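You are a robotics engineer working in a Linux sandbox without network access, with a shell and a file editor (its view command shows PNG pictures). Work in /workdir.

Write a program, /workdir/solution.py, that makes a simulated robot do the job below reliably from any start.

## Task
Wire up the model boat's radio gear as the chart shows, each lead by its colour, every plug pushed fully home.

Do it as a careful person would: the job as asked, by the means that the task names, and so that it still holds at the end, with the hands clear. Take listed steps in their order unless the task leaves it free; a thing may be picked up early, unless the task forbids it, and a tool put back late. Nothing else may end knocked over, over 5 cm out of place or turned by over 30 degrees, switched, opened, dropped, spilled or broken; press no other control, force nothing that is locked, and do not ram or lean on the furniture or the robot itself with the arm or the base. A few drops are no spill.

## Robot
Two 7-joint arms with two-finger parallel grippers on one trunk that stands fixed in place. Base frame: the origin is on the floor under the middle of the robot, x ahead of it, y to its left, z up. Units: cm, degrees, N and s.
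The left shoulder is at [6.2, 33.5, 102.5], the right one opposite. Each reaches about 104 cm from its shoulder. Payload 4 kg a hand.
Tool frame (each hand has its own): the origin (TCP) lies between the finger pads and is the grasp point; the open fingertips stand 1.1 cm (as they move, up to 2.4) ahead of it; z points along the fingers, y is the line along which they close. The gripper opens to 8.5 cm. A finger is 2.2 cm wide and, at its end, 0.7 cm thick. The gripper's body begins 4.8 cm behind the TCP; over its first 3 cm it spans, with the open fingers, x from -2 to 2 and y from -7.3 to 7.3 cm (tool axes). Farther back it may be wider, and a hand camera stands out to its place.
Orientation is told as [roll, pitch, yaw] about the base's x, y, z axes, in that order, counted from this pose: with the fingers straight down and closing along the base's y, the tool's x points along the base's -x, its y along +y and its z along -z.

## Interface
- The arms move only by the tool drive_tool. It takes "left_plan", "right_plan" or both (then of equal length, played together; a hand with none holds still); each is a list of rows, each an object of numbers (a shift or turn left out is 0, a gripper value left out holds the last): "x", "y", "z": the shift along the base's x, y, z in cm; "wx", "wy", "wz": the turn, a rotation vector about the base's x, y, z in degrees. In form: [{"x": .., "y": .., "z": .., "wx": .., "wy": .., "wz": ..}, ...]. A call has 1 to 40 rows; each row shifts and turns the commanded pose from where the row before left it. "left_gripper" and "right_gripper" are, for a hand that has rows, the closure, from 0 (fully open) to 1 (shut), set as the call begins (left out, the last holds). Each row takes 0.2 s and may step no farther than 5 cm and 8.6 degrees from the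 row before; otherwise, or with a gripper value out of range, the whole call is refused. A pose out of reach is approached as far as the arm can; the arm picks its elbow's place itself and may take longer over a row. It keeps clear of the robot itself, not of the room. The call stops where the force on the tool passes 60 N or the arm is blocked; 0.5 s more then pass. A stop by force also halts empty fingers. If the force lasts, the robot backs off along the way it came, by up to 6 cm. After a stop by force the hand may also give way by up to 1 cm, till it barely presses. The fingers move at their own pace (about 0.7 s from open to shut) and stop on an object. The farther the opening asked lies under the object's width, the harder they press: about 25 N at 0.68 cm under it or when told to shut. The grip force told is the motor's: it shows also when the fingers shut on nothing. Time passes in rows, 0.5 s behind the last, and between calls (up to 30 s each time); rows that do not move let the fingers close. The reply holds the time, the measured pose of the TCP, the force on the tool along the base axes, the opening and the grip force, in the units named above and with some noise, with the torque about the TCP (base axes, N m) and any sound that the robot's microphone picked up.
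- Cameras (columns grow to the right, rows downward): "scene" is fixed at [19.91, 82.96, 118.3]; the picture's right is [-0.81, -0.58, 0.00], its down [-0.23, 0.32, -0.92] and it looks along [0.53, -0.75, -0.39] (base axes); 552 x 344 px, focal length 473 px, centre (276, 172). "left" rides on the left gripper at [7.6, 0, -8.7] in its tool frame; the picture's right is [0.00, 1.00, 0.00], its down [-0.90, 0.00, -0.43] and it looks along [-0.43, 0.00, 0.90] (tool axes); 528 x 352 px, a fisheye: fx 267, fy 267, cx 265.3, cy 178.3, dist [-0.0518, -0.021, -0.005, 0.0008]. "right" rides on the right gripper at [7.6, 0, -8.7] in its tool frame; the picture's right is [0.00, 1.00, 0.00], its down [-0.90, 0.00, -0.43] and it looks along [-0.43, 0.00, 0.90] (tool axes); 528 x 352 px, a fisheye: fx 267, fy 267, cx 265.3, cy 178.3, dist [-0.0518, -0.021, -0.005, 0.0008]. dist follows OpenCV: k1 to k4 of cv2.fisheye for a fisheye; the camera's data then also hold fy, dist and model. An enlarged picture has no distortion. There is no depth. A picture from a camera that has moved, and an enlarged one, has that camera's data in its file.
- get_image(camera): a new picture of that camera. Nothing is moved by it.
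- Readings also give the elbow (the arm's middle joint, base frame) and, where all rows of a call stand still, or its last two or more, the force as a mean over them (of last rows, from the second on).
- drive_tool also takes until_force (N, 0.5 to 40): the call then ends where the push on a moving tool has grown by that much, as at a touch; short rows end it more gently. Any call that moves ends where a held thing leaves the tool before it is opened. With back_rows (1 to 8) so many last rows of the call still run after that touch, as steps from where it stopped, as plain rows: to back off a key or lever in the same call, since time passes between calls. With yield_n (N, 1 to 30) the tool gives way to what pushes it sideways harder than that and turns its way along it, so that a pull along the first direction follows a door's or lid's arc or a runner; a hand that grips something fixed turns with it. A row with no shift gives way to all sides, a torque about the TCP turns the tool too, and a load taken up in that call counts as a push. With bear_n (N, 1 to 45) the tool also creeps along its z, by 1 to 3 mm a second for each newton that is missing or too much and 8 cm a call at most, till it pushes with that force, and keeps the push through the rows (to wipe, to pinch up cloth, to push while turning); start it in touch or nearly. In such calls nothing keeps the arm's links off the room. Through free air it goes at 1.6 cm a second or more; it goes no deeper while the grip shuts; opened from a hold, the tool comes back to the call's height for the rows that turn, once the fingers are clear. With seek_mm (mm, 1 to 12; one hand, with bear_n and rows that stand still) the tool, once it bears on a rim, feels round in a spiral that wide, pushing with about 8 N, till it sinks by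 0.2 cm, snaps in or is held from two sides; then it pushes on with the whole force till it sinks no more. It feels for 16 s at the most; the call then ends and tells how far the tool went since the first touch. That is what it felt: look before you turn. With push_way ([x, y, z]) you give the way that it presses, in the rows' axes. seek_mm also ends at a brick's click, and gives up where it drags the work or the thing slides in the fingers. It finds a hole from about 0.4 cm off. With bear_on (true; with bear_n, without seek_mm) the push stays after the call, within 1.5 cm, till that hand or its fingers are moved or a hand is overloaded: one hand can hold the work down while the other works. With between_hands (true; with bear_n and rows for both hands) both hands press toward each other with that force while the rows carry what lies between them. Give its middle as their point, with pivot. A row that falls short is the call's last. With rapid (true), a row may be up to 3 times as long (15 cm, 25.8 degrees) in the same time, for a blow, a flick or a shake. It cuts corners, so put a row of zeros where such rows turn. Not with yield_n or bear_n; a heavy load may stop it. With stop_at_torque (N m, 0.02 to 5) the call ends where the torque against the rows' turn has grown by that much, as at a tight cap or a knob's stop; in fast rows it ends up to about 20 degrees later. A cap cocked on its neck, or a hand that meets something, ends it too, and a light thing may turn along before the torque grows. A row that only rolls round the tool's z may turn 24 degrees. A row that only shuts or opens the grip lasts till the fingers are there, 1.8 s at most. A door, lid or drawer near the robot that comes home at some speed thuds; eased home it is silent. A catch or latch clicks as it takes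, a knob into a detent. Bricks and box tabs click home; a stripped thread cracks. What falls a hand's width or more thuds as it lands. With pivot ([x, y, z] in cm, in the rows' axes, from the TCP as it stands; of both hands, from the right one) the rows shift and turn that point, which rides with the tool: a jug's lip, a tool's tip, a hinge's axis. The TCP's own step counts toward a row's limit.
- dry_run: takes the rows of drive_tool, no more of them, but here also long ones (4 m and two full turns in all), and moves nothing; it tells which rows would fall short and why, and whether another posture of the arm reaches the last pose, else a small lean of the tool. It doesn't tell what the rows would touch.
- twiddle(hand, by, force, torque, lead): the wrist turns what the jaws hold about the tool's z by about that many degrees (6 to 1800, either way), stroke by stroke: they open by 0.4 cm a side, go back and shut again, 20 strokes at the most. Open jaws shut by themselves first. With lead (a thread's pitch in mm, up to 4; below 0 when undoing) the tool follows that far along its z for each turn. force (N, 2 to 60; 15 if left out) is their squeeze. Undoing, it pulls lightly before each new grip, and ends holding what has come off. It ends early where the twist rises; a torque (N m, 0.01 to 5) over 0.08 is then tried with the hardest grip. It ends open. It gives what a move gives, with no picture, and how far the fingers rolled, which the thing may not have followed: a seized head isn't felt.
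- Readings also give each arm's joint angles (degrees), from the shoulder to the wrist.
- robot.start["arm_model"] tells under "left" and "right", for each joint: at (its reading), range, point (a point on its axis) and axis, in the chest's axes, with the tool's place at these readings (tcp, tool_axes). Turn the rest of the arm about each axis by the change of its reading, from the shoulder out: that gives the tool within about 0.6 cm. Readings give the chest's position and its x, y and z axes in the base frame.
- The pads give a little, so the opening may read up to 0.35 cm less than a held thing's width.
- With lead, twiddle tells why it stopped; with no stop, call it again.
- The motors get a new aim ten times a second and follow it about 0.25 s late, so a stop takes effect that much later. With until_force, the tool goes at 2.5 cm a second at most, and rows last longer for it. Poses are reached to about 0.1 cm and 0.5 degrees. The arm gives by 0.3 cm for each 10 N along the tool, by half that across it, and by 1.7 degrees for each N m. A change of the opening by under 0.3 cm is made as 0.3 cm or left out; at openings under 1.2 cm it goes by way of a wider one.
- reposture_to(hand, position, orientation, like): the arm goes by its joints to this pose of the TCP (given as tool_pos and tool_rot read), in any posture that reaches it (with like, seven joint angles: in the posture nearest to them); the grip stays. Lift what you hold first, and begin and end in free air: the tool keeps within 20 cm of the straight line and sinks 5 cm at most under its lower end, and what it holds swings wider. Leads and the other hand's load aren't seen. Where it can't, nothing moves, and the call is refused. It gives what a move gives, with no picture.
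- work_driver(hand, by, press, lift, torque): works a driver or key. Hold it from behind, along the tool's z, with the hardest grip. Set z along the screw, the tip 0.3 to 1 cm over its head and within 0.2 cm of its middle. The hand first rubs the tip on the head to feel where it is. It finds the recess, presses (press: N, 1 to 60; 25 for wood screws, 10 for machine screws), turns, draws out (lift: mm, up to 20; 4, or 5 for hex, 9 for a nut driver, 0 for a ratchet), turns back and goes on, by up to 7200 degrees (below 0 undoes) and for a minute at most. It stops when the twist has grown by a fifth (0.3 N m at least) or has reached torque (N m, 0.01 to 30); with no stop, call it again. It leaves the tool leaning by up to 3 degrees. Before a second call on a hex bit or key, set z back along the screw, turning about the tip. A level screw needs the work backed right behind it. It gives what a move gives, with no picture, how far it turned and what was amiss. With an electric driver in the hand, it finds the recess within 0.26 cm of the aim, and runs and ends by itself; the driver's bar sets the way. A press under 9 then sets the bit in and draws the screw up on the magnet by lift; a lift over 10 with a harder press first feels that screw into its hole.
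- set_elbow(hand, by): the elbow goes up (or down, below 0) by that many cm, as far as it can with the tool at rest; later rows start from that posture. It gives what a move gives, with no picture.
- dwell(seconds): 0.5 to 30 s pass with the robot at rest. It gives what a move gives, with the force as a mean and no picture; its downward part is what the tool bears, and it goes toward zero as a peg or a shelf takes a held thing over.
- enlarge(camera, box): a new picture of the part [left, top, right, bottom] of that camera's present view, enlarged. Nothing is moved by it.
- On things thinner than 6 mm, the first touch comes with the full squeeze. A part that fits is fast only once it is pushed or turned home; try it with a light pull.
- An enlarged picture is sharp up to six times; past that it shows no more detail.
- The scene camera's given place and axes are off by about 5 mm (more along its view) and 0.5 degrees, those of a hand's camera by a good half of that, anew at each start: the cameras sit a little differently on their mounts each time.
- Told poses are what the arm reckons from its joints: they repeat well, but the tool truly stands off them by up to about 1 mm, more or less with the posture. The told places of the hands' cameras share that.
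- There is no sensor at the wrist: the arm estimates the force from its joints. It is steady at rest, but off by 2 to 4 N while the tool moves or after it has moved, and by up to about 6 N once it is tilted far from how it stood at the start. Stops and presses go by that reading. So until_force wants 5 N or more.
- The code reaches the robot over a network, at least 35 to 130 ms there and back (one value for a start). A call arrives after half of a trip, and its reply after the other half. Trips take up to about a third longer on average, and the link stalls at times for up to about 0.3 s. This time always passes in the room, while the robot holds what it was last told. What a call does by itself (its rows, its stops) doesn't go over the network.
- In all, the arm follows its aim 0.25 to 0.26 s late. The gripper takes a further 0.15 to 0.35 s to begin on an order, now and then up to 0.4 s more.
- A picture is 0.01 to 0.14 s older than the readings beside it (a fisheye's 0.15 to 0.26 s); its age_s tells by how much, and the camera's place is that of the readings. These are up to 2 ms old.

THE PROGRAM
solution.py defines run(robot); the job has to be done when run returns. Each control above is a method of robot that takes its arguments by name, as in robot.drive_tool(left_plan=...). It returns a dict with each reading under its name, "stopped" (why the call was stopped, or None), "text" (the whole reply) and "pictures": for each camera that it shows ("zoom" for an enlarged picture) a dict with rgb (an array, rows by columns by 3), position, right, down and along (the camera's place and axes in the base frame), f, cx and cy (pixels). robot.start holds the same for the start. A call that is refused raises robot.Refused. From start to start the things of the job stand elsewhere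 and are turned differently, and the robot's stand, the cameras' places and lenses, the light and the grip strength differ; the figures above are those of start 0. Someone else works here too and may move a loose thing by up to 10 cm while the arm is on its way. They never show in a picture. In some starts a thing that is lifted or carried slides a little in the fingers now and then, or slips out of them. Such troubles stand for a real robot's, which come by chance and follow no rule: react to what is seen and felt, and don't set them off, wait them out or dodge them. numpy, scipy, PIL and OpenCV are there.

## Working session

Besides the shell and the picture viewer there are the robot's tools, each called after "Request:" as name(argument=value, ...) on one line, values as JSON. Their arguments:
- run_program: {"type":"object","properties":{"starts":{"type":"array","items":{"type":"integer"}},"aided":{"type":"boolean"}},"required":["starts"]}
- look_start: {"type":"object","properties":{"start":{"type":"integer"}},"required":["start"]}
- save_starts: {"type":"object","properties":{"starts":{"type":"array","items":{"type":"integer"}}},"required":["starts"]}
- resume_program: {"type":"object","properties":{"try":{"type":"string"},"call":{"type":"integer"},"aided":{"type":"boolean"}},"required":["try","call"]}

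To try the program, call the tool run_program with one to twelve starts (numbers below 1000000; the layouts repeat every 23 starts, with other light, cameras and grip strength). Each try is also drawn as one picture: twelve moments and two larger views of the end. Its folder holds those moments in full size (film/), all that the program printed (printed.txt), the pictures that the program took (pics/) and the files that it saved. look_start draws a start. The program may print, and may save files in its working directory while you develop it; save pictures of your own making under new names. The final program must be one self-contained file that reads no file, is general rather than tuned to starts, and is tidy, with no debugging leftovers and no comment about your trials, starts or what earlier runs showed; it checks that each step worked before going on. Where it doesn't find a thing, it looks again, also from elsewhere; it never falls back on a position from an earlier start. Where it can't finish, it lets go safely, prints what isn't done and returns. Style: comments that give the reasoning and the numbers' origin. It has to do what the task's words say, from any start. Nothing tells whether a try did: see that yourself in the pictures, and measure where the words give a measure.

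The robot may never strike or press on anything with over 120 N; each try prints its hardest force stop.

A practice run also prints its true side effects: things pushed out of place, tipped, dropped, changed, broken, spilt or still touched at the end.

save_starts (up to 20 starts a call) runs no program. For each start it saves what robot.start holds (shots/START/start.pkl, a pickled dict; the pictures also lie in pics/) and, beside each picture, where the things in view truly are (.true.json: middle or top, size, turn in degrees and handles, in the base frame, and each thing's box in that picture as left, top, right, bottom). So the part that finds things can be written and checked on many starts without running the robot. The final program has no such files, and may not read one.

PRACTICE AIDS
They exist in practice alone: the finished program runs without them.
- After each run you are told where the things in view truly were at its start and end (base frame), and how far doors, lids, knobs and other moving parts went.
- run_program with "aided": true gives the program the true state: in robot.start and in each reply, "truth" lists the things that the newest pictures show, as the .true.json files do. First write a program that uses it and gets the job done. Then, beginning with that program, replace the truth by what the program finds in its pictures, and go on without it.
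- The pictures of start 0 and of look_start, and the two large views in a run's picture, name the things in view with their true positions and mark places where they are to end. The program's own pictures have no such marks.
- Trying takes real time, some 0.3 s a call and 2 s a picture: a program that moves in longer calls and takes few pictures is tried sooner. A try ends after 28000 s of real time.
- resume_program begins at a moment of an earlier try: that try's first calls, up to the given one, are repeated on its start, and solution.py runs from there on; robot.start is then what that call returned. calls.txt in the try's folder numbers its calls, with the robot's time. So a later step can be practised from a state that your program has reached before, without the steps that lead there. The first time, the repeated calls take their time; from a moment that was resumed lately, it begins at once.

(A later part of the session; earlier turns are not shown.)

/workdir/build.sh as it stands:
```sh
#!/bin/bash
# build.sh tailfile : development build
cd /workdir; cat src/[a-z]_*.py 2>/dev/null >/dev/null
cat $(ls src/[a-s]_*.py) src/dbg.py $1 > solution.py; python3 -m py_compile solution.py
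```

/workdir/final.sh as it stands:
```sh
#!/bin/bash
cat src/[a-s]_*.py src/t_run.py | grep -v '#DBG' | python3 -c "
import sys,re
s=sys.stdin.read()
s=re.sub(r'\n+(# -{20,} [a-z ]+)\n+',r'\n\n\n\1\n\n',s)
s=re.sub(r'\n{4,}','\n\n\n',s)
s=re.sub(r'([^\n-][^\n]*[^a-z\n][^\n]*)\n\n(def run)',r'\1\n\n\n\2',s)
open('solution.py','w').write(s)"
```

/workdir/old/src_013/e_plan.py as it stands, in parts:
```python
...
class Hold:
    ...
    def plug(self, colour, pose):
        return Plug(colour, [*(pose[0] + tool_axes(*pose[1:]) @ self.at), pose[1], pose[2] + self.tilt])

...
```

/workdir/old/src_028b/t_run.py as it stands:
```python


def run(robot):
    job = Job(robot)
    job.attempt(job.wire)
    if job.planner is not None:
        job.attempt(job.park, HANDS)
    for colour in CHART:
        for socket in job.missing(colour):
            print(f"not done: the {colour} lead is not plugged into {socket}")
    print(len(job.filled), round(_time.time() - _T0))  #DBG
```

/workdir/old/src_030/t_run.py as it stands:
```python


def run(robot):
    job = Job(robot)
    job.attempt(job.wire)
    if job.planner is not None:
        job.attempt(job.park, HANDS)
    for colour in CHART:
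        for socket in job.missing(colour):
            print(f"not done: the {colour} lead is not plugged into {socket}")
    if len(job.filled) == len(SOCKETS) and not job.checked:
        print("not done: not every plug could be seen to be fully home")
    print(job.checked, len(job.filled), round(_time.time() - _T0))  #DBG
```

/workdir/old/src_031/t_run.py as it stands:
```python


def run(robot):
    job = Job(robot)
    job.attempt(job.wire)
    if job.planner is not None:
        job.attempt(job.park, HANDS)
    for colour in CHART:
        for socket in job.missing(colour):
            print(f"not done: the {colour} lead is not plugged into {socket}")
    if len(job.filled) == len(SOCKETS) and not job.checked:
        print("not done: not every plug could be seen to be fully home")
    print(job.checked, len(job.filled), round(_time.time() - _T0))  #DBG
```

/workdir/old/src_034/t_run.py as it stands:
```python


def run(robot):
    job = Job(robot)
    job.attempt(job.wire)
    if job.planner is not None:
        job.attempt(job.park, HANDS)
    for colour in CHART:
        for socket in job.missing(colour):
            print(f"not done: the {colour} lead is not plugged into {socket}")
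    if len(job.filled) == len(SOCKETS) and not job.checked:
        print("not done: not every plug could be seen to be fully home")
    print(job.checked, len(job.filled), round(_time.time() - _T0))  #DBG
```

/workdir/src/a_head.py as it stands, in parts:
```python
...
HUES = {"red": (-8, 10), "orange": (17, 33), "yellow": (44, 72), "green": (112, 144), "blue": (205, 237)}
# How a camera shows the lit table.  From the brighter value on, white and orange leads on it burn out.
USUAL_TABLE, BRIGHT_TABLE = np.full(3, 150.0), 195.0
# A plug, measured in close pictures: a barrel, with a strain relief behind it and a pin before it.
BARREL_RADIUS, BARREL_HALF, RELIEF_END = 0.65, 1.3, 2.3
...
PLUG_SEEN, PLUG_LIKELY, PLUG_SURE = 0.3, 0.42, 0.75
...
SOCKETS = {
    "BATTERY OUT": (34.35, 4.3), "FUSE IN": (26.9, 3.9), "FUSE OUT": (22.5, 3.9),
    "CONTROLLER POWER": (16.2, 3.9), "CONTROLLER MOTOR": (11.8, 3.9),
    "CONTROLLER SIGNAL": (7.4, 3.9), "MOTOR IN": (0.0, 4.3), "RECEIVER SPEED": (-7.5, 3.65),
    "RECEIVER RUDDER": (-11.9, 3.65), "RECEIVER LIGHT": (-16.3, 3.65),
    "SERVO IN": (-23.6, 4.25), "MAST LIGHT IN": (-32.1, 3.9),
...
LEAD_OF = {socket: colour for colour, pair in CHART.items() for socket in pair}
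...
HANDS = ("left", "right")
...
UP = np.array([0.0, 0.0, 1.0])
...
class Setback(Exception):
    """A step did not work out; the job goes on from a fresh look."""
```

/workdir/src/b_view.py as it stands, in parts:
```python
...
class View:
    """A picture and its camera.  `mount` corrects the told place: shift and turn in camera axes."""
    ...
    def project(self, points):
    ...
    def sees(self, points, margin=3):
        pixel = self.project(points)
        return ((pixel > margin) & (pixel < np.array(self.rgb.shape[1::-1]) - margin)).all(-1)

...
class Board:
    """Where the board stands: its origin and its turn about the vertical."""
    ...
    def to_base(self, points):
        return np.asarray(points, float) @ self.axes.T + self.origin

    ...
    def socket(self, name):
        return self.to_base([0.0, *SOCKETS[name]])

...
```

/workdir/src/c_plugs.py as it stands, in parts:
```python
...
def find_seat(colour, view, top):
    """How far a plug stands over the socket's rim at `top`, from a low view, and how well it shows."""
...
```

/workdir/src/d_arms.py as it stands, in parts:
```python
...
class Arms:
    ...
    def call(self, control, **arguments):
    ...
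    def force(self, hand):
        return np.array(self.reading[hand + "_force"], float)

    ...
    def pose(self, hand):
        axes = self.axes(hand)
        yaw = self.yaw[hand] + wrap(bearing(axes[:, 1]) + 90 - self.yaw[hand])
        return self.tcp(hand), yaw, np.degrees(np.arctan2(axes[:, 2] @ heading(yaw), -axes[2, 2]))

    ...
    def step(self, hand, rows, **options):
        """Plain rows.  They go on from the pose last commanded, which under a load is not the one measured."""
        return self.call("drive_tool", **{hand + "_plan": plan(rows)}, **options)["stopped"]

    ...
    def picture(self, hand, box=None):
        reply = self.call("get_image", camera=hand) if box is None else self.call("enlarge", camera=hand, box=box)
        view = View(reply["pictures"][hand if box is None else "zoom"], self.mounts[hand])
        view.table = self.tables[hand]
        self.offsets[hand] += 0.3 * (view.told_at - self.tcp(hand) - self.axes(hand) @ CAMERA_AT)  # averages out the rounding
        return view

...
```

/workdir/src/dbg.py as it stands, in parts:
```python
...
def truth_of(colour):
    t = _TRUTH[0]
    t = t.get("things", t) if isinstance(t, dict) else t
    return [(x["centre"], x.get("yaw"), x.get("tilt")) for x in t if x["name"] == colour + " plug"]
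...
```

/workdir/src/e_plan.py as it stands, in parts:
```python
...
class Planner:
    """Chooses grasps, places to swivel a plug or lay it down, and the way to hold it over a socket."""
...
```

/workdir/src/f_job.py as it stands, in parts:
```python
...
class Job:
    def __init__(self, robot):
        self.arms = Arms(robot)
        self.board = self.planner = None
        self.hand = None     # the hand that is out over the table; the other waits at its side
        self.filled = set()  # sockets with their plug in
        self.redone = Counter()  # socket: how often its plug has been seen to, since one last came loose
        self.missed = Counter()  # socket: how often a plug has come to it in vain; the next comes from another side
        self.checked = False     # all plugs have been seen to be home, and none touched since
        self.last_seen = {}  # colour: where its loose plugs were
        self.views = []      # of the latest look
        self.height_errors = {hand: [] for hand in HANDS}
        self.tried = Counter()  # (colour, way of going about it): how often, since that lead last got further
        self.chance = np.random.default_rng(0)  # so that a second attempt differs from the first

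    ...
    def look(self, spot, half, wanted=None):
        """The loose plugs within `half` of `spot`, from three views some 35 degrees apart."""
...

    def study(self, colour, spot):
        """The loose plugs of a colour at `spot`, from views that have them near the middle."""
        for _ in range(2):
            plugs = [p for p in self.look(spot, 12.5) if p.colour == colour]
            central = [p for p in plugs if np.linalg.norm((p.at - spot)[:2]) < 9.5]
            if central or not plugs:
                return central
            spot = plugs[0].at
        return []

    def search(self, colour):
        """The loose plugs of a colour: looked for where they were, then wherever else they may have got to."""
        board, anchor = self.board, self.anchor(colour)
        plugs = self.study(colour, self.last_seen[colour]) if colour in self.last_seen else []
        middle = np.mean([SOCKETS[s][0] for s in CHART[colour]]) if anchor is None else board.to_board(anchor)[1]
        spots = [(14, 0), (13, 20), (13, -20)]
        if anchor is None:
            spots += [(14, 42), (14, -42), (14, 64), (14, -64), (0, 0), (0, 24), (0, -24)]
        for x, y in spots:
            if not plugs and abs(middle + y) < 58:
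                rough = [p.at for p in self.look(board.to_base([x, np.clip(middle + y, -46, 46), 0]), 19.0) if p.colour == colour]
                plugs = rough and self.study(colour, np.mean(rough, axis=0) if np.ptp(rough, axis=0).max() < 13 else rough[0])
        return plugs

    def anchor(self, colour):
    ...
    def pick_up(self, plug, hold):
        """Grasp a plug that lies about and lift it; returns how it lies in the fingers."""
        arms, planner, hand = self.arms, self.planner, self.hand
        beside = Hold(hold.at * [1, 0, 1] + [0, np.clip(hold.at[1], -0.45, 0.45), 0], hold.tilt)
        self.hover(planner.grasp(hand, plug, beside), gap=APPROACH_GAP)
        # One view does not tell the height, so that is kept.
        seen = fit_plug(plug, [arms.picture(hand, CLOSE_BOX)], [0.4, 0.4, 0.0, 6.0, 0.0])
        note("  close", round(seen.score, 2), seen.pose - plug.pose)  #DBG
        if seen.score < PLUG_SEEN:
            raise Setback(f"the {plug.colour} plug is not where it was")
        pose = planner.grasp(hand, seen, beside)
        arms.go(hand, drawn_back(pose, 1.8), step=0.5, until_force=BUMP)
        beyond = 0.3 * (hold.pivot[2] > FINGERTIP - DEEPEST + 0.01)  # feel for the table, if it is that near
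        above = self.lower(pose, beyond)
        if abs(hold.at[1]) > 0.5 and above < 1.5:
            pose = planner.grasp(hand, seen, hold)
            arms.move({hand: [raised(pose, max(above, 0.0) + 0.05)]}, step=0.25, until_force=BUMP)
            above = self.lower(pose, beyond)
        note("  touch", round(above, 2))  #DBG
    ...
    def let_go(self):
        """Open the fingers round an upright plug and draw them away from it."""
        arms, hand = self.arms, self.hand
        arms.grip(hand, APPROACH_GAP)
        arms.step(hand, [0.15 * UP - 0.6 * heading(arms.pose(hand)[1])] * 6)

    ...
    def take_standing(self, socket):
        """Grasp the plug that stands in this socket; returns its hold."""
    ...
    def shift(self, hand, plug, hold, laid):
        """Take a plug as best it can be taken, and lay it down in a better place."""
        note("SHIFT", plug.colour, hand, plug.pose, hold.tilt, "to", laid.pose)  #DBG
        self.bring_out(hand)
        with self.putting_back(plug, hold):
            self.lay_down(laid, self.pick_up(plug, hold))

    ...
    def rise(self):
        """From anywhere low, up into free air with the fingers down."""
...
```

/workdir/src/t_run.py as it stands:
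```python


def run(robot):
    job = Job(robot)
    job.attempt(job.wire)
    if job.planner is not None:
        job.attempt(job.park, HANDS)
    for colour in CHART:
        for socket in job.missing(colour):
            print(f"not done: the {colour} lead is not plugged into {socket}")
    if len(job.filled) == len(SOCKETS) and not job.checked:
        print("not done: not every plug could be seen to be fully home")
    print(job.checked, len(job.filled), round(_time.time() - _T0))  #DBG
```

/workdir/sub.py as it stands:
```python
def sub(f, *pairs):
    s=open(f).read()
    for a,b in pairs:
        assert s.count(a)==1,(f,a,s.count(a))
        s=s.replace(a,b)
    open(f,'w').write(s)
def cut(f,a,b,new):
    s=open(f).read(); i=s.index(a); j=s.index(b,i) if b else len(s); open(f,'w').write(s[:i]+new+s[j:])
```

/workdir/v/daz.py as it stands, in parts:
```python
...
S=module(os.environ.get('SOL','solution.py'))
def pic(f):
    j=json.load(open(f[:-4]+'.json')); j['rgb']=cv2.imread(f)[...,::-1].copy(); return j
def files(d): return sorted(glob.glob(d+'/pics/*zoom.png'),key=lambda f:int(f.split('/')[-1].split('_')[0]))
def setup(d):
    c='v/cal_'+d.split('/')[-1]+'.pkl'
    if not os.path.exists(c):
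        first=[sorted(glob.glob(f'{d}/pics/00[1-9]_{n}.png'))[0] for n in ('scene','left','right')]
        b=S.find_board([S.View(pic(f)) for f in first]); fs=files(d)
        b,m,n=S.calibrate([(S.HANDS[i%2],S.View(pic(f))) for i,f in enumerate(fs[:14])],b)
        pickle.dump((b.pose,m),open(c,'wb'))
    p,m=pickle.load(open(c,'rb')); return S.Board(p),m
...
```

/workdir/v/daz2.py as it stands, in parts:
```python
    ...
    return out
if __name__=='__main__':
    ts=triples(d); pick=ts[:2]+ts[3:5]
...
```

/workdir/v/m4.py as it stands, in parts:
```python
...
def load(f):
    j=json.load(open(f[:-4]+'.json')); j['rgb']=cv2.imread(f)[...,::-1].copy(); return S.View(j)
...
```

```bash
cd /workdir && python3 - <<'E'
from sub import *
sub('src/f_job.py',
('''    def study(self, colour, spot):''','''    def shows(self, hand, colour):
        """Can this hand's camera tell such a lead from the lit table?"""
        return colour != "white" or self.arms.tables[hand].mean() < BURNT_TABLE

    def study(self, colour, spot, wanted):'''),
('self.look(spot, 12.5) if','self.look(spot, 12.5, wanted) if'),
('''then wherever else they may have got to."""
        board, anchor = self.board, self.anchor(colour)
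        plugs = self.study(colour, self.last_seen[colour]) if colour in self.last_seen else []
''','''then wherever else they may have got to.

        After a search in vain, the next ones are made with each camera in turn, and from other places: shade and glare shift.
        """
        board, anchor, able = self.board, self.anchor(colour), [h for h in HANDS if self.shows(h, colour)]
        wanted = (able[0] if len(able) == 1 else None, *HANDS)[self.unseen[colour] % 3]
        aside = self.chance.uniform(-4.0, 4.0, 3) if self.unseen[colour] else 0.0
        plugs = self.study(colour, self.last_seen[colour] + aside, wanted) if colour in self.last_seen else []
'''),
('''                rough = [p.at for p in self.look(board.to_base([x, np.clip(middle + y, -46, 46), 0]), 19.0) if p.colour == colour]
                plugs = rough and self.study(colour, np.mean(rough, axis=0) if np.ptp(rough, axis=0).max() < 13 else rough[0])
        return plugs
''','''                spot = board.to_base([x, np.clip(middle + y, -46, 46), 0]) + aside
                rough = [p.at for p in self.look(spot, 19.0, wanted) if p.colour == colour]
                if rough:
                    spot = np.mean(rough, axis=0) if np.ptp(rough, axis=0).max() < 13 else rough[0]
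                    plugs = self.study(colour, spot + aside, wanted)
        self.unseen[colour] = 0 if plugs else self.unseen[colour] + 1
        return plugs
'''),
('''        self.views = []      # of the latest look
''','''        self.unseen = Counter()  # colour: searches in vain, in a row
        self.views = []      # of the latest look
'''),
('''        if seen.score < PLUG_SEEN:
            raise Setback(f"the {plug.colour} plug is not where it was")
''','''        if seen.score < PLUG_SURE and not self.shows(hand, plug.colour):  # go by the other camera, and by the grip's width
            seen = plug
        if seen.score < PLUG_SEEN:
            raise Setback(f"the {plug.colour} plug is not where it was")
'''))
sub('src/a_head.py',('''# How a camera shows the lit table.  From the brighter value on, white and orange leads on it burn out.
USUAL_TABLE, BRIGHT_TABLE = np.full(3, 150.0), 195.0
''','''# How a camera shows the lit table: as a rule; when the leads on it begin to burn out; when a white one is lost against it.
USUAL_TABLE, BRIGHT_TABLE, BURNT_TABLE = np.full(3, 150.0), 195.0, 240.0
'''))
E
./final.sh; python3 lint.py; time timeout 570 python3 v/daz1.py new 200,225,245,300 100,101,102,106,107,109
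```

```text
unused global _
unused global run
1905 lines; over 130: 4 over 140: 0 132
200.0 new red 16/16+0  orange 12/12+0  blue 14/14+0  yellow 12/13+0  green 12/12+0  white 19/20+0
225.0 new red 16/16+0  orange 12/12+0  blue 14/14+0  yellow 13/13+0  green 12/12+0  white 18/20+0
245.0 new red 16/16+0  orange 12/12+0  blue 14/14+0  yellow 13/13+0  green 12/12+0  white 16/20+0
300.0 new red 16/16+0  orange 11/12+0  blue 14/14+0  yellow 12/13+0  green 12/12+0  white 0/20+0
real	4m34.617s
user	8m46.050s
sys	0m7.258s
```

```bash
cd /workdir && cat > v/ends.py <<'E'
"""Last close-up of each socket of a run of the final build, with the measured lift."""
from daz import *
def last_views(d):
    b,m=setup(d); out={}
    for f in files(d)[-45:]:
        j=json.load(open(f[:-4]+'.json'))
        if j['f']<1200 or j['along'][2]>-0.0: continue
        p=pic(f)
        for s in S.SOCKETS:
            top=b.socket(s); hand='left' if top[1]>0 else 'right'
            v=S.View(p,m[hand]); px=v.project(top+S.UP)
            if 24<np.linalg.norm(top-v.at)<30 and np.linalg.norm(px-np.array(v.rgb.shape[1::-1])/2)<70:
                lift,score=S.find_seat(S.LEAD_OF[s],v,top)
                if s not in out or out[s][2]<0.38 or score>0.38: out[s]=(v,lift,score,top)
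    return out
def crop(v,top,text,n=200):
    x,y=v.project(top+S.UP*1.2).astype(int); r=int(v.focal[0]*2.3/27)
    im=cv2.resize(np.ascontiguousarray(v.rgb[max(0,y-r):y+r,max(0,x-r):x+r,::-1]),(n,n))
    cv2.putText(im,text,(2,12),0,0.42,(0,0,0),3); cv2.putText(im,text,(2,12),0,0.42,(0,255,255),1); return im
if __name__=='__main__':
    run=sys.argv[1]; want=sys.argv[3].split(','); n=int(sys.argv[4]); cols=int(sys.argv[5]); ims=[]
    ds=[f'runs/{run}_start{s}' for s in sys.argv[2].split(',')]
    with Pool(2) as P: res=P.map(last_views,ds)
    for d,o in zip(ds,res):
        us={h:np.median([0]+[x[1] for x in o.values() if (x[3][1]>0)==h and x[2]>.3]) for h in (True,False)}
        print(d[-8:],' '.join(f"{o[s][1]-us[bool(o[s][3][1]>0)]:+.2f}" if s in o else '  -  ' for s in S.SOCKETS))
        for s in S.SOCKETS:
            if S.LEAD_OF[s] in want: ims.append(crop(o[s][0],o[s][3],d[-3:]+' '+s,n) if s in o else np.zeros((n,n,3),np.uint8))
    ims+=[np.zeros((n,n,3),np.uint8)]*(-len(ims)%cols)
    cv2.imwrite('v/a.png',np.vstack([np.hstack(ims[i:i+cols]) for i in range(0,len(ims),cols)]))
E
python3 v/ends.py 034 107,108,110 red,orange 300 4
```

```text
Traceback (most recent call last):
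  File "/workdir/v/ends.py", line 23, in <module>
    with Pool(2) as P: res=P.map(last_views,ds)
                           ~~~~~^^^^^^^^^^^^^^^
multiprocessing.pool.MaybeEncodingError: Error sending result: '[{'MAST LIGHT IN': (<S.View object at 0x7f876d1cef30>, np.float64(-0.12000000000000016), np.float64(0.5457163733675925), array([ 60.71836111, -31.1199545 ,  77.8591574 ])), 'SERVO IN': (<S.View object at 0x7f876d258c30>, np.float64(-0.1800000000000001), np.float64(0.4950560508928813), array([ 60.72461511, -22.6199568 ,  78.2091574 ])), 'RECEIVER LIGHT': (<S.View object at 0x7f876d258cd0>, np.float64(-0.06000000000000022), np.float64(0.5643375583329738), array([ 60.72998619, -15.31995878,  77.6091574 ])), 'RECEIVER RUDDER': (<S.View object at 0x7f876d258e10>, np.float64(-0.15000000000000013), np.float64(0.5125574053941324), array([ 60.73322355, -10.91995997,  77.6091574 ])), 'RECEIVER SPEED': (<S.View object at 0x7f876d258f50>, np.float64(-0.12000000000000016), np.float64(0.5801142968462498), array([60.73646092, -6.51996116, 77.6091574 ])), 'BATTERY OUT': (<S.View object at 0x7f876d259090>, np.float64(0.059999999999999665), np.float64(0.4668315261147439), array([60.76725266, 35.33002751, 78.2591574 ])), 'FUSE IN': (<S.View object at 0x7f876d2591d0>, np.float64(0.059999999999999665), np.float64(0.4174578869720482), array([60.76177122, 27.88002953, 77.8591574 ])), 'FUSE OUT': (<S.View object at 0x7f876d259310>, np.float64(0.059999999999999665), np.float64(0.45964699533886905), array([60.75853385, 23.48003072, 77.8591574 ])), 'CONTROLLER POWER': (<S.View object at 0x7f876d259450>, np.float64(0.059999999999999665), np.float64(0.5216415072468141), array([60.75389854, 17.18003243, 77.8591574 ])), 'CONTROLLER MOTOR': (<S.View object at 0x7f876d259590>, np.float64(0.08999999999999964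), np.float64(0.5619653330583221), array([60.75066117, 12.78003362, 77.8591574 ])), 'CONTROLLER SIGNAL': (<S.View object at 0x7f876d2596d0>, np.float64(0.08999999999999964), np.float64(0.5542090360595249), array([60.74742381,  8.38003481, 77.8591574 ])), 'MOTOR IN': (<S.View object at 0x7f876d259810>, np.float64(0.08999999999999964), np.float64(0.5106169487204626), array([60.74197915,  0.98003681, 78.2591574 ]))}]'. Reason: 'PicklingError("Can't pickle <class 'S.View'>: import of module 'S' failed")'
```

View /workdir/v/a.png

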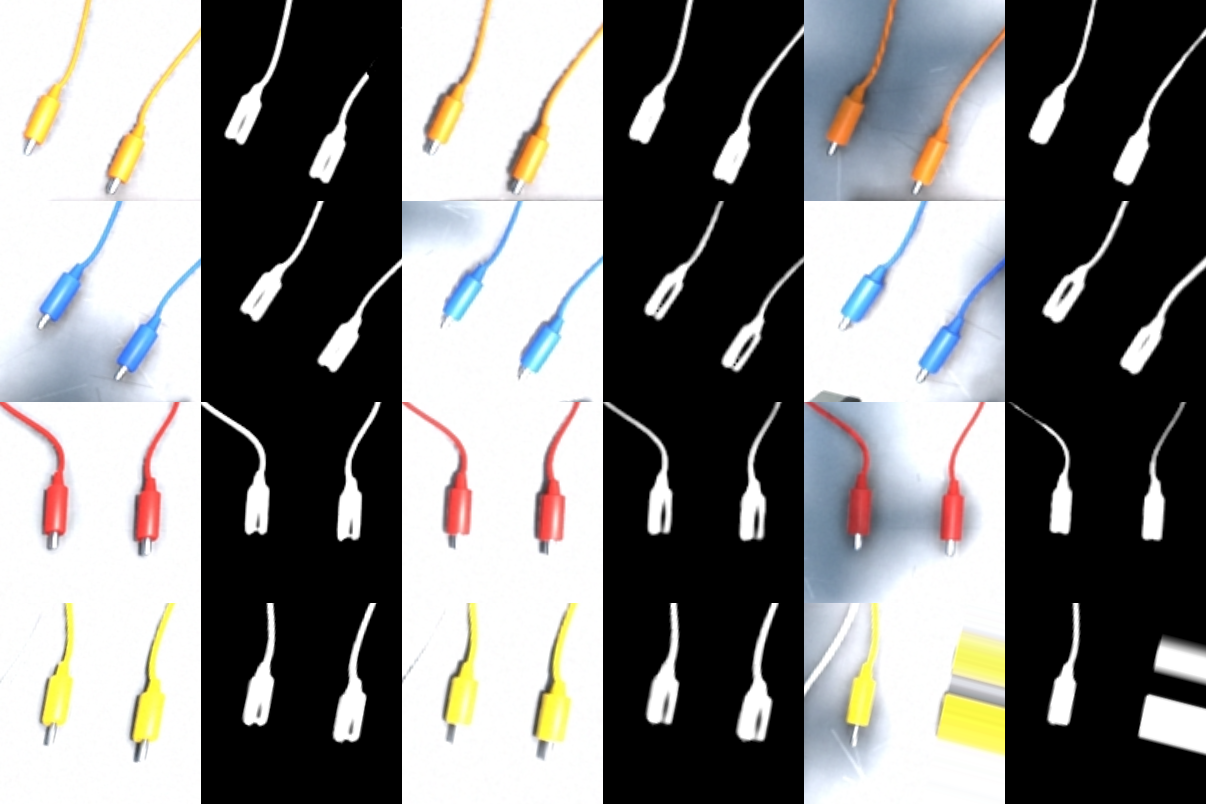

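```bash
cd /workdir && sed -i 's/with Pool(2) as P: res=P.map(last_views,ds)/res=list(map(last_views,ds))/' v/ends.py && python3 v/ends.py 034 107,108,110 red,orange 280 4
```

```text
start107 +0.00 +0.00 +0.00 +0.00 +0.03 +0.03 +0.03 +0.00 -0.03 +0.06 -0.06 +0.00
start108 +0.01 +0.01 +0.04 +0.10 -0.01 -0.01 -0.07 -0.03 +0.00 +0.03 +0.00 -0.06
start110 +0.03 +0.00 -0.06 -0.03 +0.03 -0.03 +0.03 +0.03 +0.00 +0.03 -0.06 -0.06
```

View /workdir/v/a.png

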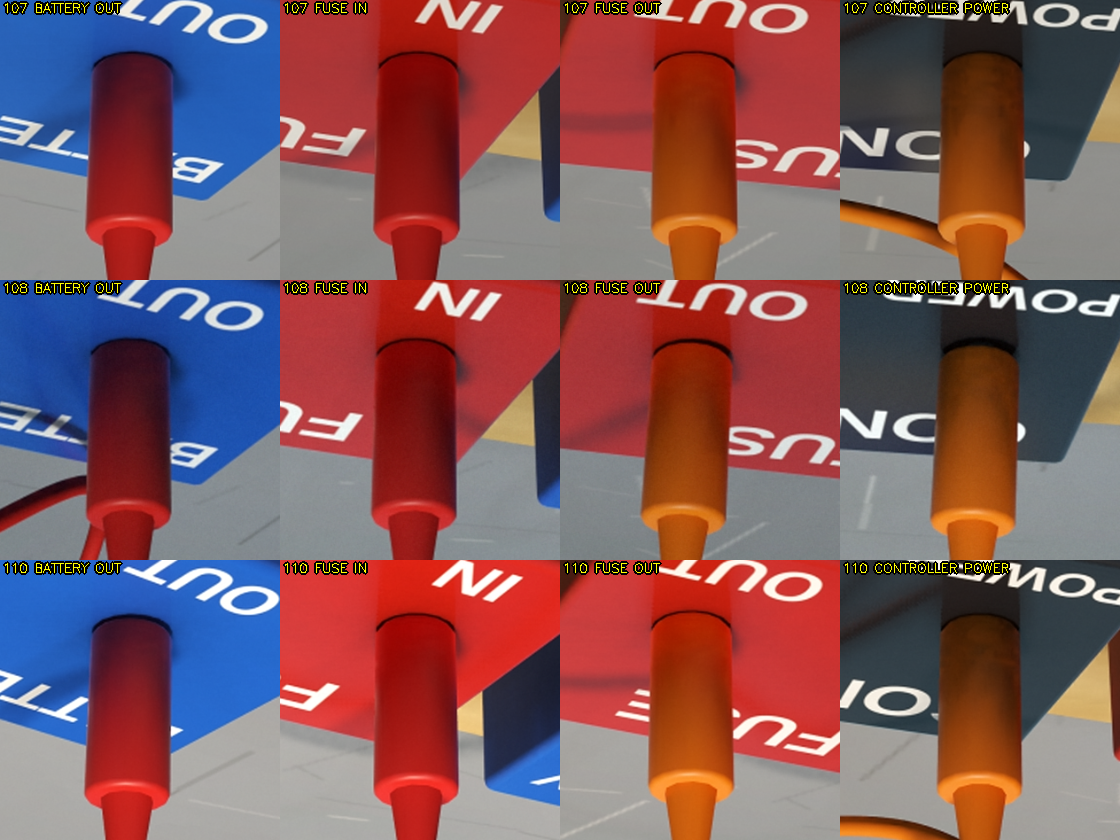

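```bash
cd /workdir && ls runs/034_start108/film | tail -4; python3 - <<'E'
import cv2,glob,json,numpy as np
d='runs/034_start108/'
fs=sorted(glob.glob(d+'film/*.png'))
print(fs)
ims=[cv2.imread(f) for f in fs]
print([i.shape for i in ims])
sel=[i for i in ims if i.shape==ims[0].shape][-4:]
h,w=sel[0].shape[:2]
sel=[cv2.resize(i[int(.3*h):,int(.25*w):int(.75*w)],None,fx=2.2*552/w,fy=2.2*552/w,interpolation=cv2.INTER_CUBIC) for i in sel]
cv2.imwrite('v/a.png',np.hstack(sel[-2:]))
E
```

```text
08_750s.png
09_926s.png
10_1086s.png
11_1245s.png
['runs/034_start108/film/00_0s.png', 'runs/034_start108/film/01_34s.png', 'runs/034_start108/film/02_100s.png', 'runs/034_start108/film/03_146s.png', 'runs/034_start108/film/04_216s.png', 'runs/034_start108/film/05_312s.png', 'runs/034_start108/film/06_388s.png', 'runs/034_start108/film/07_535s.png', 'runs/034_start108/film/08_750s.png', 'runs/034_start108/film/09_926s.png', 'runs/034_start108/film/10_1086s.png', 'runs/034_start108/film/11_1245s.png']
[(400, 640, 3), (400, 640, 3), (400, 640, 3), (400, 640, 3), (400, 640, 3), (400, 640, 3), (400, 640, 3), (400, 640, 3), (400, 640, 3), (400, 640, 3), (400, 640, 3), (400, 640, 3)]
```

View /workdir/v/a.png

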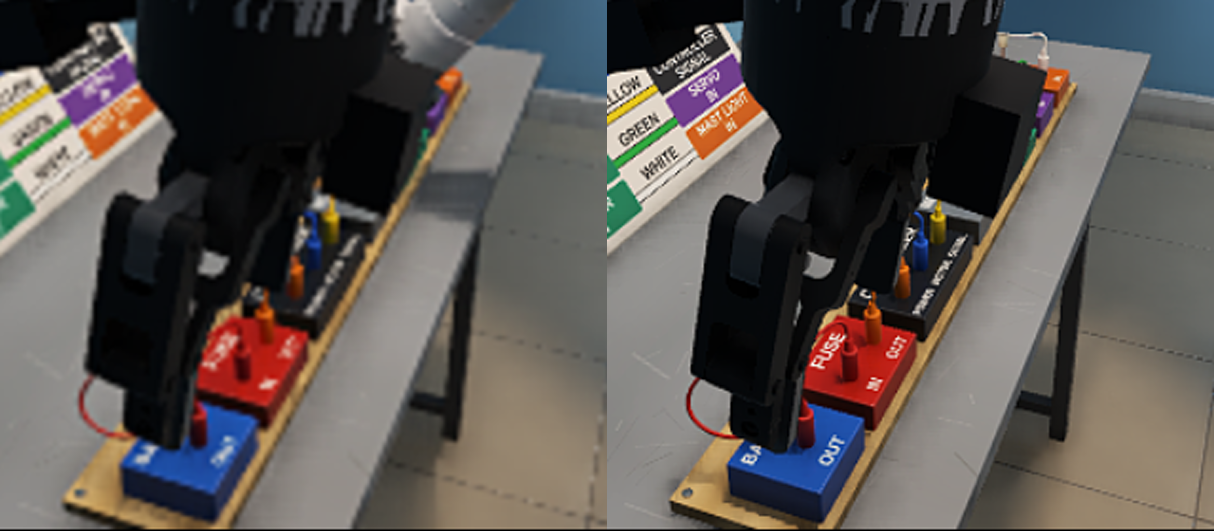

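```bash
cd /workdir && python3 - <<'E'
import sys; sys.path.insert(0,'v')
from daz import *
d='runs/034_start108'
b,m=setup(d); P=np.array([64,19,82.]); out=[]
for f in files(d)[16:]:
    p=pic(f); v=S.View(p)
    if v.focal[0]<900 and v.sees(P,40) and v.at[2]>100: out.append((f,v))
print([f[-13:-9] for f,_ in out])
ims=[]
for f,v in [out[i] for i in np.linspace(0,len(out)-1,8).astype(int)]:
    x,y=v.project(P).astype(int); r=int(v.focal[0]*12/np.linalg.norm(P-v.at))
    im=cv2.resize(cv2.getRectSubPix(np.ascontiguousarray(v.rgb[...,::-1]),(2*r,2*r),(float(x),float(y))),(300,300))
    cv2.putText(im,f[-13:-9],(2,14),0,0.5,(0,255,255),2); ims.append(im)
cv2.imwrite('v/a.png',np.vstack([np.hstack(ims[:4]),np.hstack(ims[4:])]))
E
```

```text
['/035', '/038', '/040', '/043', '/045', '/047', '/159', '/166', '/168', '/170', '/453', '/455', '/457', '/490', '/492', '/494', '/496', '/498', '/500', '/517', '/554', '/598', '/600', '/602']
```

View /workdir/v/a.png

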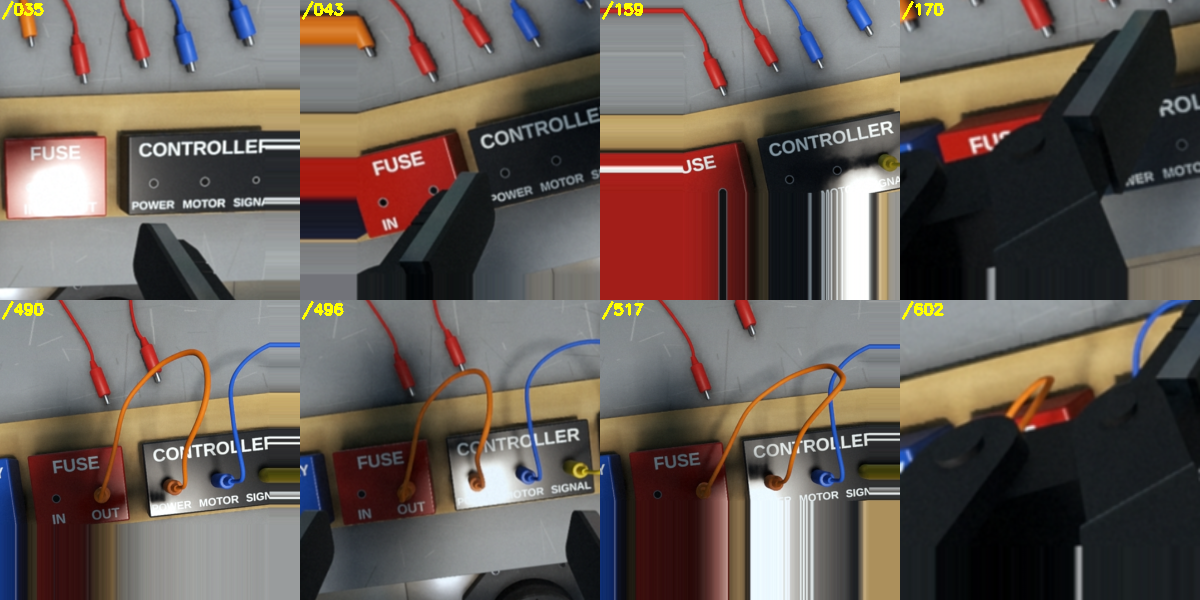

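```bash
cd /workdir && tail -4 runs/034_start108/calls.txt && cat src/t_res.py | head -30 && python3 - <<'E'
import sys; sys.path.insert(0,'v')
from daz import *
b,m=setup('runs/034_start108')
open('v/t_pull.py','w').write(f'''

def run(robot):
    robot.start.update(robot.get_image(camera="left"))
    pl = robot.start["pictures"]["left"]
    r = robot.get_image(camera="right")
    robot.start["pictures"] = dict(left=pl, right=r["pictures"]["right"])
    job = Job(robot); arms = job.arms
    job.board = Board({b.pose.tolist()})
    arms.mounts = {{h: np.array(v) for h, v in {dict((h,v.tolist()) for h,v in m.items())}.items()}}
    job.filled |= set(SOCKETS)
    job.planner = Planner(arms, job.board, job.filled)
    arms.picture("left"); arms.call("get_image", camera="scene")
    print(truth_of("orange"), truth_of("red"), truth_of("blue"))
    for socket in ("CONTROLLER POWER", "FUSE OUT", "FUSE IN"):
        job.take_standing(socket)
        arms.heard.clear()
        rest = arms.force("left"); out = []
        for k in range(8):
            arms.step("left", [0.12 * UP, (), ()])
            out.append((round(float(arms.force("left")[2] - rest[2]), 1), sorted(arms.heard)))
        print(socket, out)
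        job.let_go(); job.rise()
''')
E
./build.sh v/t_pull.py
```

```text
686 1235.1 s enlarge
687 1237.0 s drive_tool
688 1241.7 s drive_tool
689 1244.5 s drive_tool


def run(robot):
    start = dict(robot.start)
    start["pictures"] = {h: robot.get_image(camera=h)["pictures"][h] for h in HANDS}
    start.setdefault("arm_model", {'left': {'at': [-44.63, 39.28, -93.5, 85.1, 39.47, 95.95, 134.99], 'range': [[-175.0, 175.0], [-126.0, 126.0], [-175.0, 175.0], [2.0, 145.0], [-175.0, 175.0], [-117.0, 117.0], [-175.0, 175.0]], 'point': [[6.0, 33.0, -12.84], [5.62, 33.38, 0.0], [14.65, 43.19, 16.28], [23.76, 52.23, 32.97], [38.04, 37.27, 35.55], [45.49, 29.81, 36.66], [45.49, 29.79, 19.92]], 'axis': [[0.0, 0.0, -1.0], [-0.7025, 0.7117, 0.0], [0.4506, 0.4448, 0.774], [0.5927, 0.4993, -0.632], [0.7036, -0.7028, 0.1046], [0.7067, 0.7075, 0.0003], [0.0009, -0.0005, -1.0]], 'slides': [False, False, False, False, False, False, False], 'tcp': [45.5, 29.78, 5.71], 'tool_axes': [[-1.0, -0.0009, -0.0009], [-0.0009, 1.0, -0.0005], [0.0009, -0.0005, -1.0]]}, 'right': {'at': [4.53, 18.56, -32.39, 79.29, 9.92, 84.83, 143.42], 'range': [[-175.0, 175.0], [-126.0, 126.0], [-175.0, 175.0], [2.0, 145.0], [-175.0, 175.0], [-117.0, 117.0], [-175.0, 175.0]], 'point': [[6.0, -33.0, -12.84], [6.04, -33.54, 0.0], [12.77, -33.64, 19.94], [19.08, -32.6, 40.0], [35.42, -19.76, 38.27], [43.9, -13.48, 37.34], [43.93, -13.46, 20.6]], 'axis': [[0.0, 0.0, 1.0], [-0.079, 0.9969, 0.0], [-0.3173, -0.0251, -0.948], [-0.5729, 0.8017, 0.1705], [-0.8015, -0.5915, 0.0879], [-0.5939, 0.8046, -0.0011], [-0.0024, -0.0004, 1.0]], 'slides': [False, False, False, False, False, False, False], 'tcp': [43.97, -13.46, 6.39], 'tool_axes': [[-1.0, 0.0026, -0.0024], [0.0026, 1.0, 0.0004], [0.0024, 0.0004, -1.0]]}})
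    robot.start = start
    job = Job(robot)
    arms = job.arms
    job.board = board = Board([60.872079394828916, 0.8652164947987665, 74.01116816697545, -0.1586857292420312])
    arms.mounts = {h: np.array(m) for h, m in {'left': [-0.22231383912873812, -0.3111503443559668, -0.3845480650238854, -0.16845364054870046, -0.01752436779417707, 0.38205684563034], 'right': [-0.08335736271496358, 0.19941711066696524, 0.02331867634071014, 0.210815985388222, -0.14783684583421705, 0.06711184722184761]}.items()}
    arms.gains = {h: np.array(m, np.float32) for h, m in {'left': [0.974910318851471, 0.9962335228919983, 1.0308284759521484], 'right': [0.9860464930534363, 0.9921383261680603, 1.0229885578155518]}.items()}
    job.planner = Planner(arms, board, job.filled)
    global SEAT_CLEAR
    job.filled |= set(SOCKETS)
    job.hand = "right"
    SEAT_CLEAR = 9
    job.seats()
    SEAT_CLEAR = 0.38
    for s in ("CONTROLLER MOTOR", "FUSE IN", "BATTERY OUT", "CONTROLLER POWER", "MOTOR IN", "RECEIVER RUDDER", "MAST LIGHT IN"):
        note("snap?", job.attempt(job.press, s))
    # unlatch one just barely
    for s in ("RECEIVER LIGHT", "FUSE OUT"):
        job.take_standing(s)
        for k in range(12):
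            arms.step(job.hand, [0.1 * UP])
            if "pop" in arms.heard: break
        note("popped", k, arms.heard)
        arms.step(job.hand, [-0.1 * UP])
        job.let_go(); job.rise()
```

```bash
cd /workdir && python3 - <<'E'
import re
s=open('v/t_pull.py').read()
am=[l for l in open('src/t_res.py') if 'arm_model' in l][0]
i=s.index('    robot.start.update'); j=s.index('    job = Job(robot)')
s=s[:i]+'    start = dict(robot.start)\n    start["pictures"] = {h: robot.get_image(camera=h)["pictures"][h] for h in HANDS}\n'+am+'    robot.start = start\n'+s[j:]
open('v/t_pull.py','w').write(s)
E
./build.sh v/t_pull.py
```

```text
(no output)
```

Request:
resume_program(try="runs/034_start108", call=689, aided=true)

```text
start 108: the program ran to its end; ended at 1348 s after 59 calls; force stops 0; side effects: none; picture: runs/036_start108/film.png
truly, at the start (base frame, cm): red lead middle [81.2, 22.3, 74.2]; red plug middle [72.0, 22.7, 74.6], turned -79.0 degrees; red plug middle [73.2, 17.3, 74.6], turned -72.0 degrees; orange lead middle [83.8, 31.6, 74.2]; orange plug middle [74.6, 32.9, 74.6], turned -81.0 degrees; orange plug middle [75.5, 27.5, 74.6], turned -81.0 degrees; blue lead middle [82.2, 13.3, 74.2]; blue plug middle [72.7, 13.0, 74.6], turned -73.0 degrees; blue plug middle [74.8, 7.8, 74.6], turned -68.0 degrees; yellow lead middle [88.0, -13.0, 74.3]; yellow plug middle [81.8, -5.6, 74.6], turned -92.0 degrees; yellow plug middle [81.6, -11.2, 74.6], turned -92.0 degrees; green lead middle [81.4, -24.8, 74.2]; green plug middle [71.9, -25.0, 74.6], turned -72.0 degrees; green plug middle [73.6, -30.3, 74.6], turned -72.0 degrees; white lead middle [82.1, -3.3, 74.2]
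truly, at the end (base frame, cm): red lead middle [63.4, 37.4, 80.6]; red plug middle [61.0, 28.8, 79.1], turned -17.0 degrees; red plug middle [60.8, 35.2, 79.5], turned -57.0 degrees; orange lead middle [70.2, 21.1, 76.9]; orange plug middle [63.2, 16.5, 78.5], turned -94.0 degrees; orange plug middle [61.1, 23.4, 78.8], turned 82.0 degrees; blue lead middle [65.9, 7.7, 83.1]; blue plug middle [60.8, 12.8, 79.1], turned -114.0 degrees; blue plug middle [60.8, 1.0, 79.5], turned -68.0 degrees; yellow lead middle [64.4, -1.0, 82.0]; yellow plug middle [60.8, 8.4, 78.9], turned -108.0 degrees; yellow plug middle [60.8, -6.4, 78.7], turned -82.0 degrees; green lead middle [64.1, -14.9, 80.5]; green plug middle [60.8, -22.6, 79.3], turned -81.0 degrees; green plug middle [60.8, -10.8, 78.7], turned -24.0 degrees; white lead middle [65.0, -22.8, 83.4]
[([60.9, 17.1, 79.2], -87.0, 3), ([60.9, 23.3, 79.2], 35.0, 3)] [([60.8, 27.8, 79.1], -74.0, 1), ([60.8, 35.2, 79.5], -57.0, 1)] [([60.8, 12.8, 79.1], -114.0, 0), ([60.8, 1.0, 79.5], -68.0, 1)]
CONTROLLER POWER [(-2.1, []), (-3.9, []), (-5.6, []), (-7.3, []), (-8.5, []), (-8.4, []), (0.5, ['pop']), (0.2, ['pop'])]
FUSE OUT [(-1.7, []), (-4.0, []), (-6.1, []), (-8.4, []), (-8.7, []), (-9.1, []), (-0.9, ['pop']), (-1.4, ['pop'])]
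FUSE IN [(-2.4, []), (-4.3, []), (-6.1, []), (-8.4, []), (-8.4, []), (-8.6, []), (-0.5, ['pop']), (-1.3, ['pop'])]
```

```bash
cd /workdir && ./build.sh src/t_run.py
```

```text
(no output)
```

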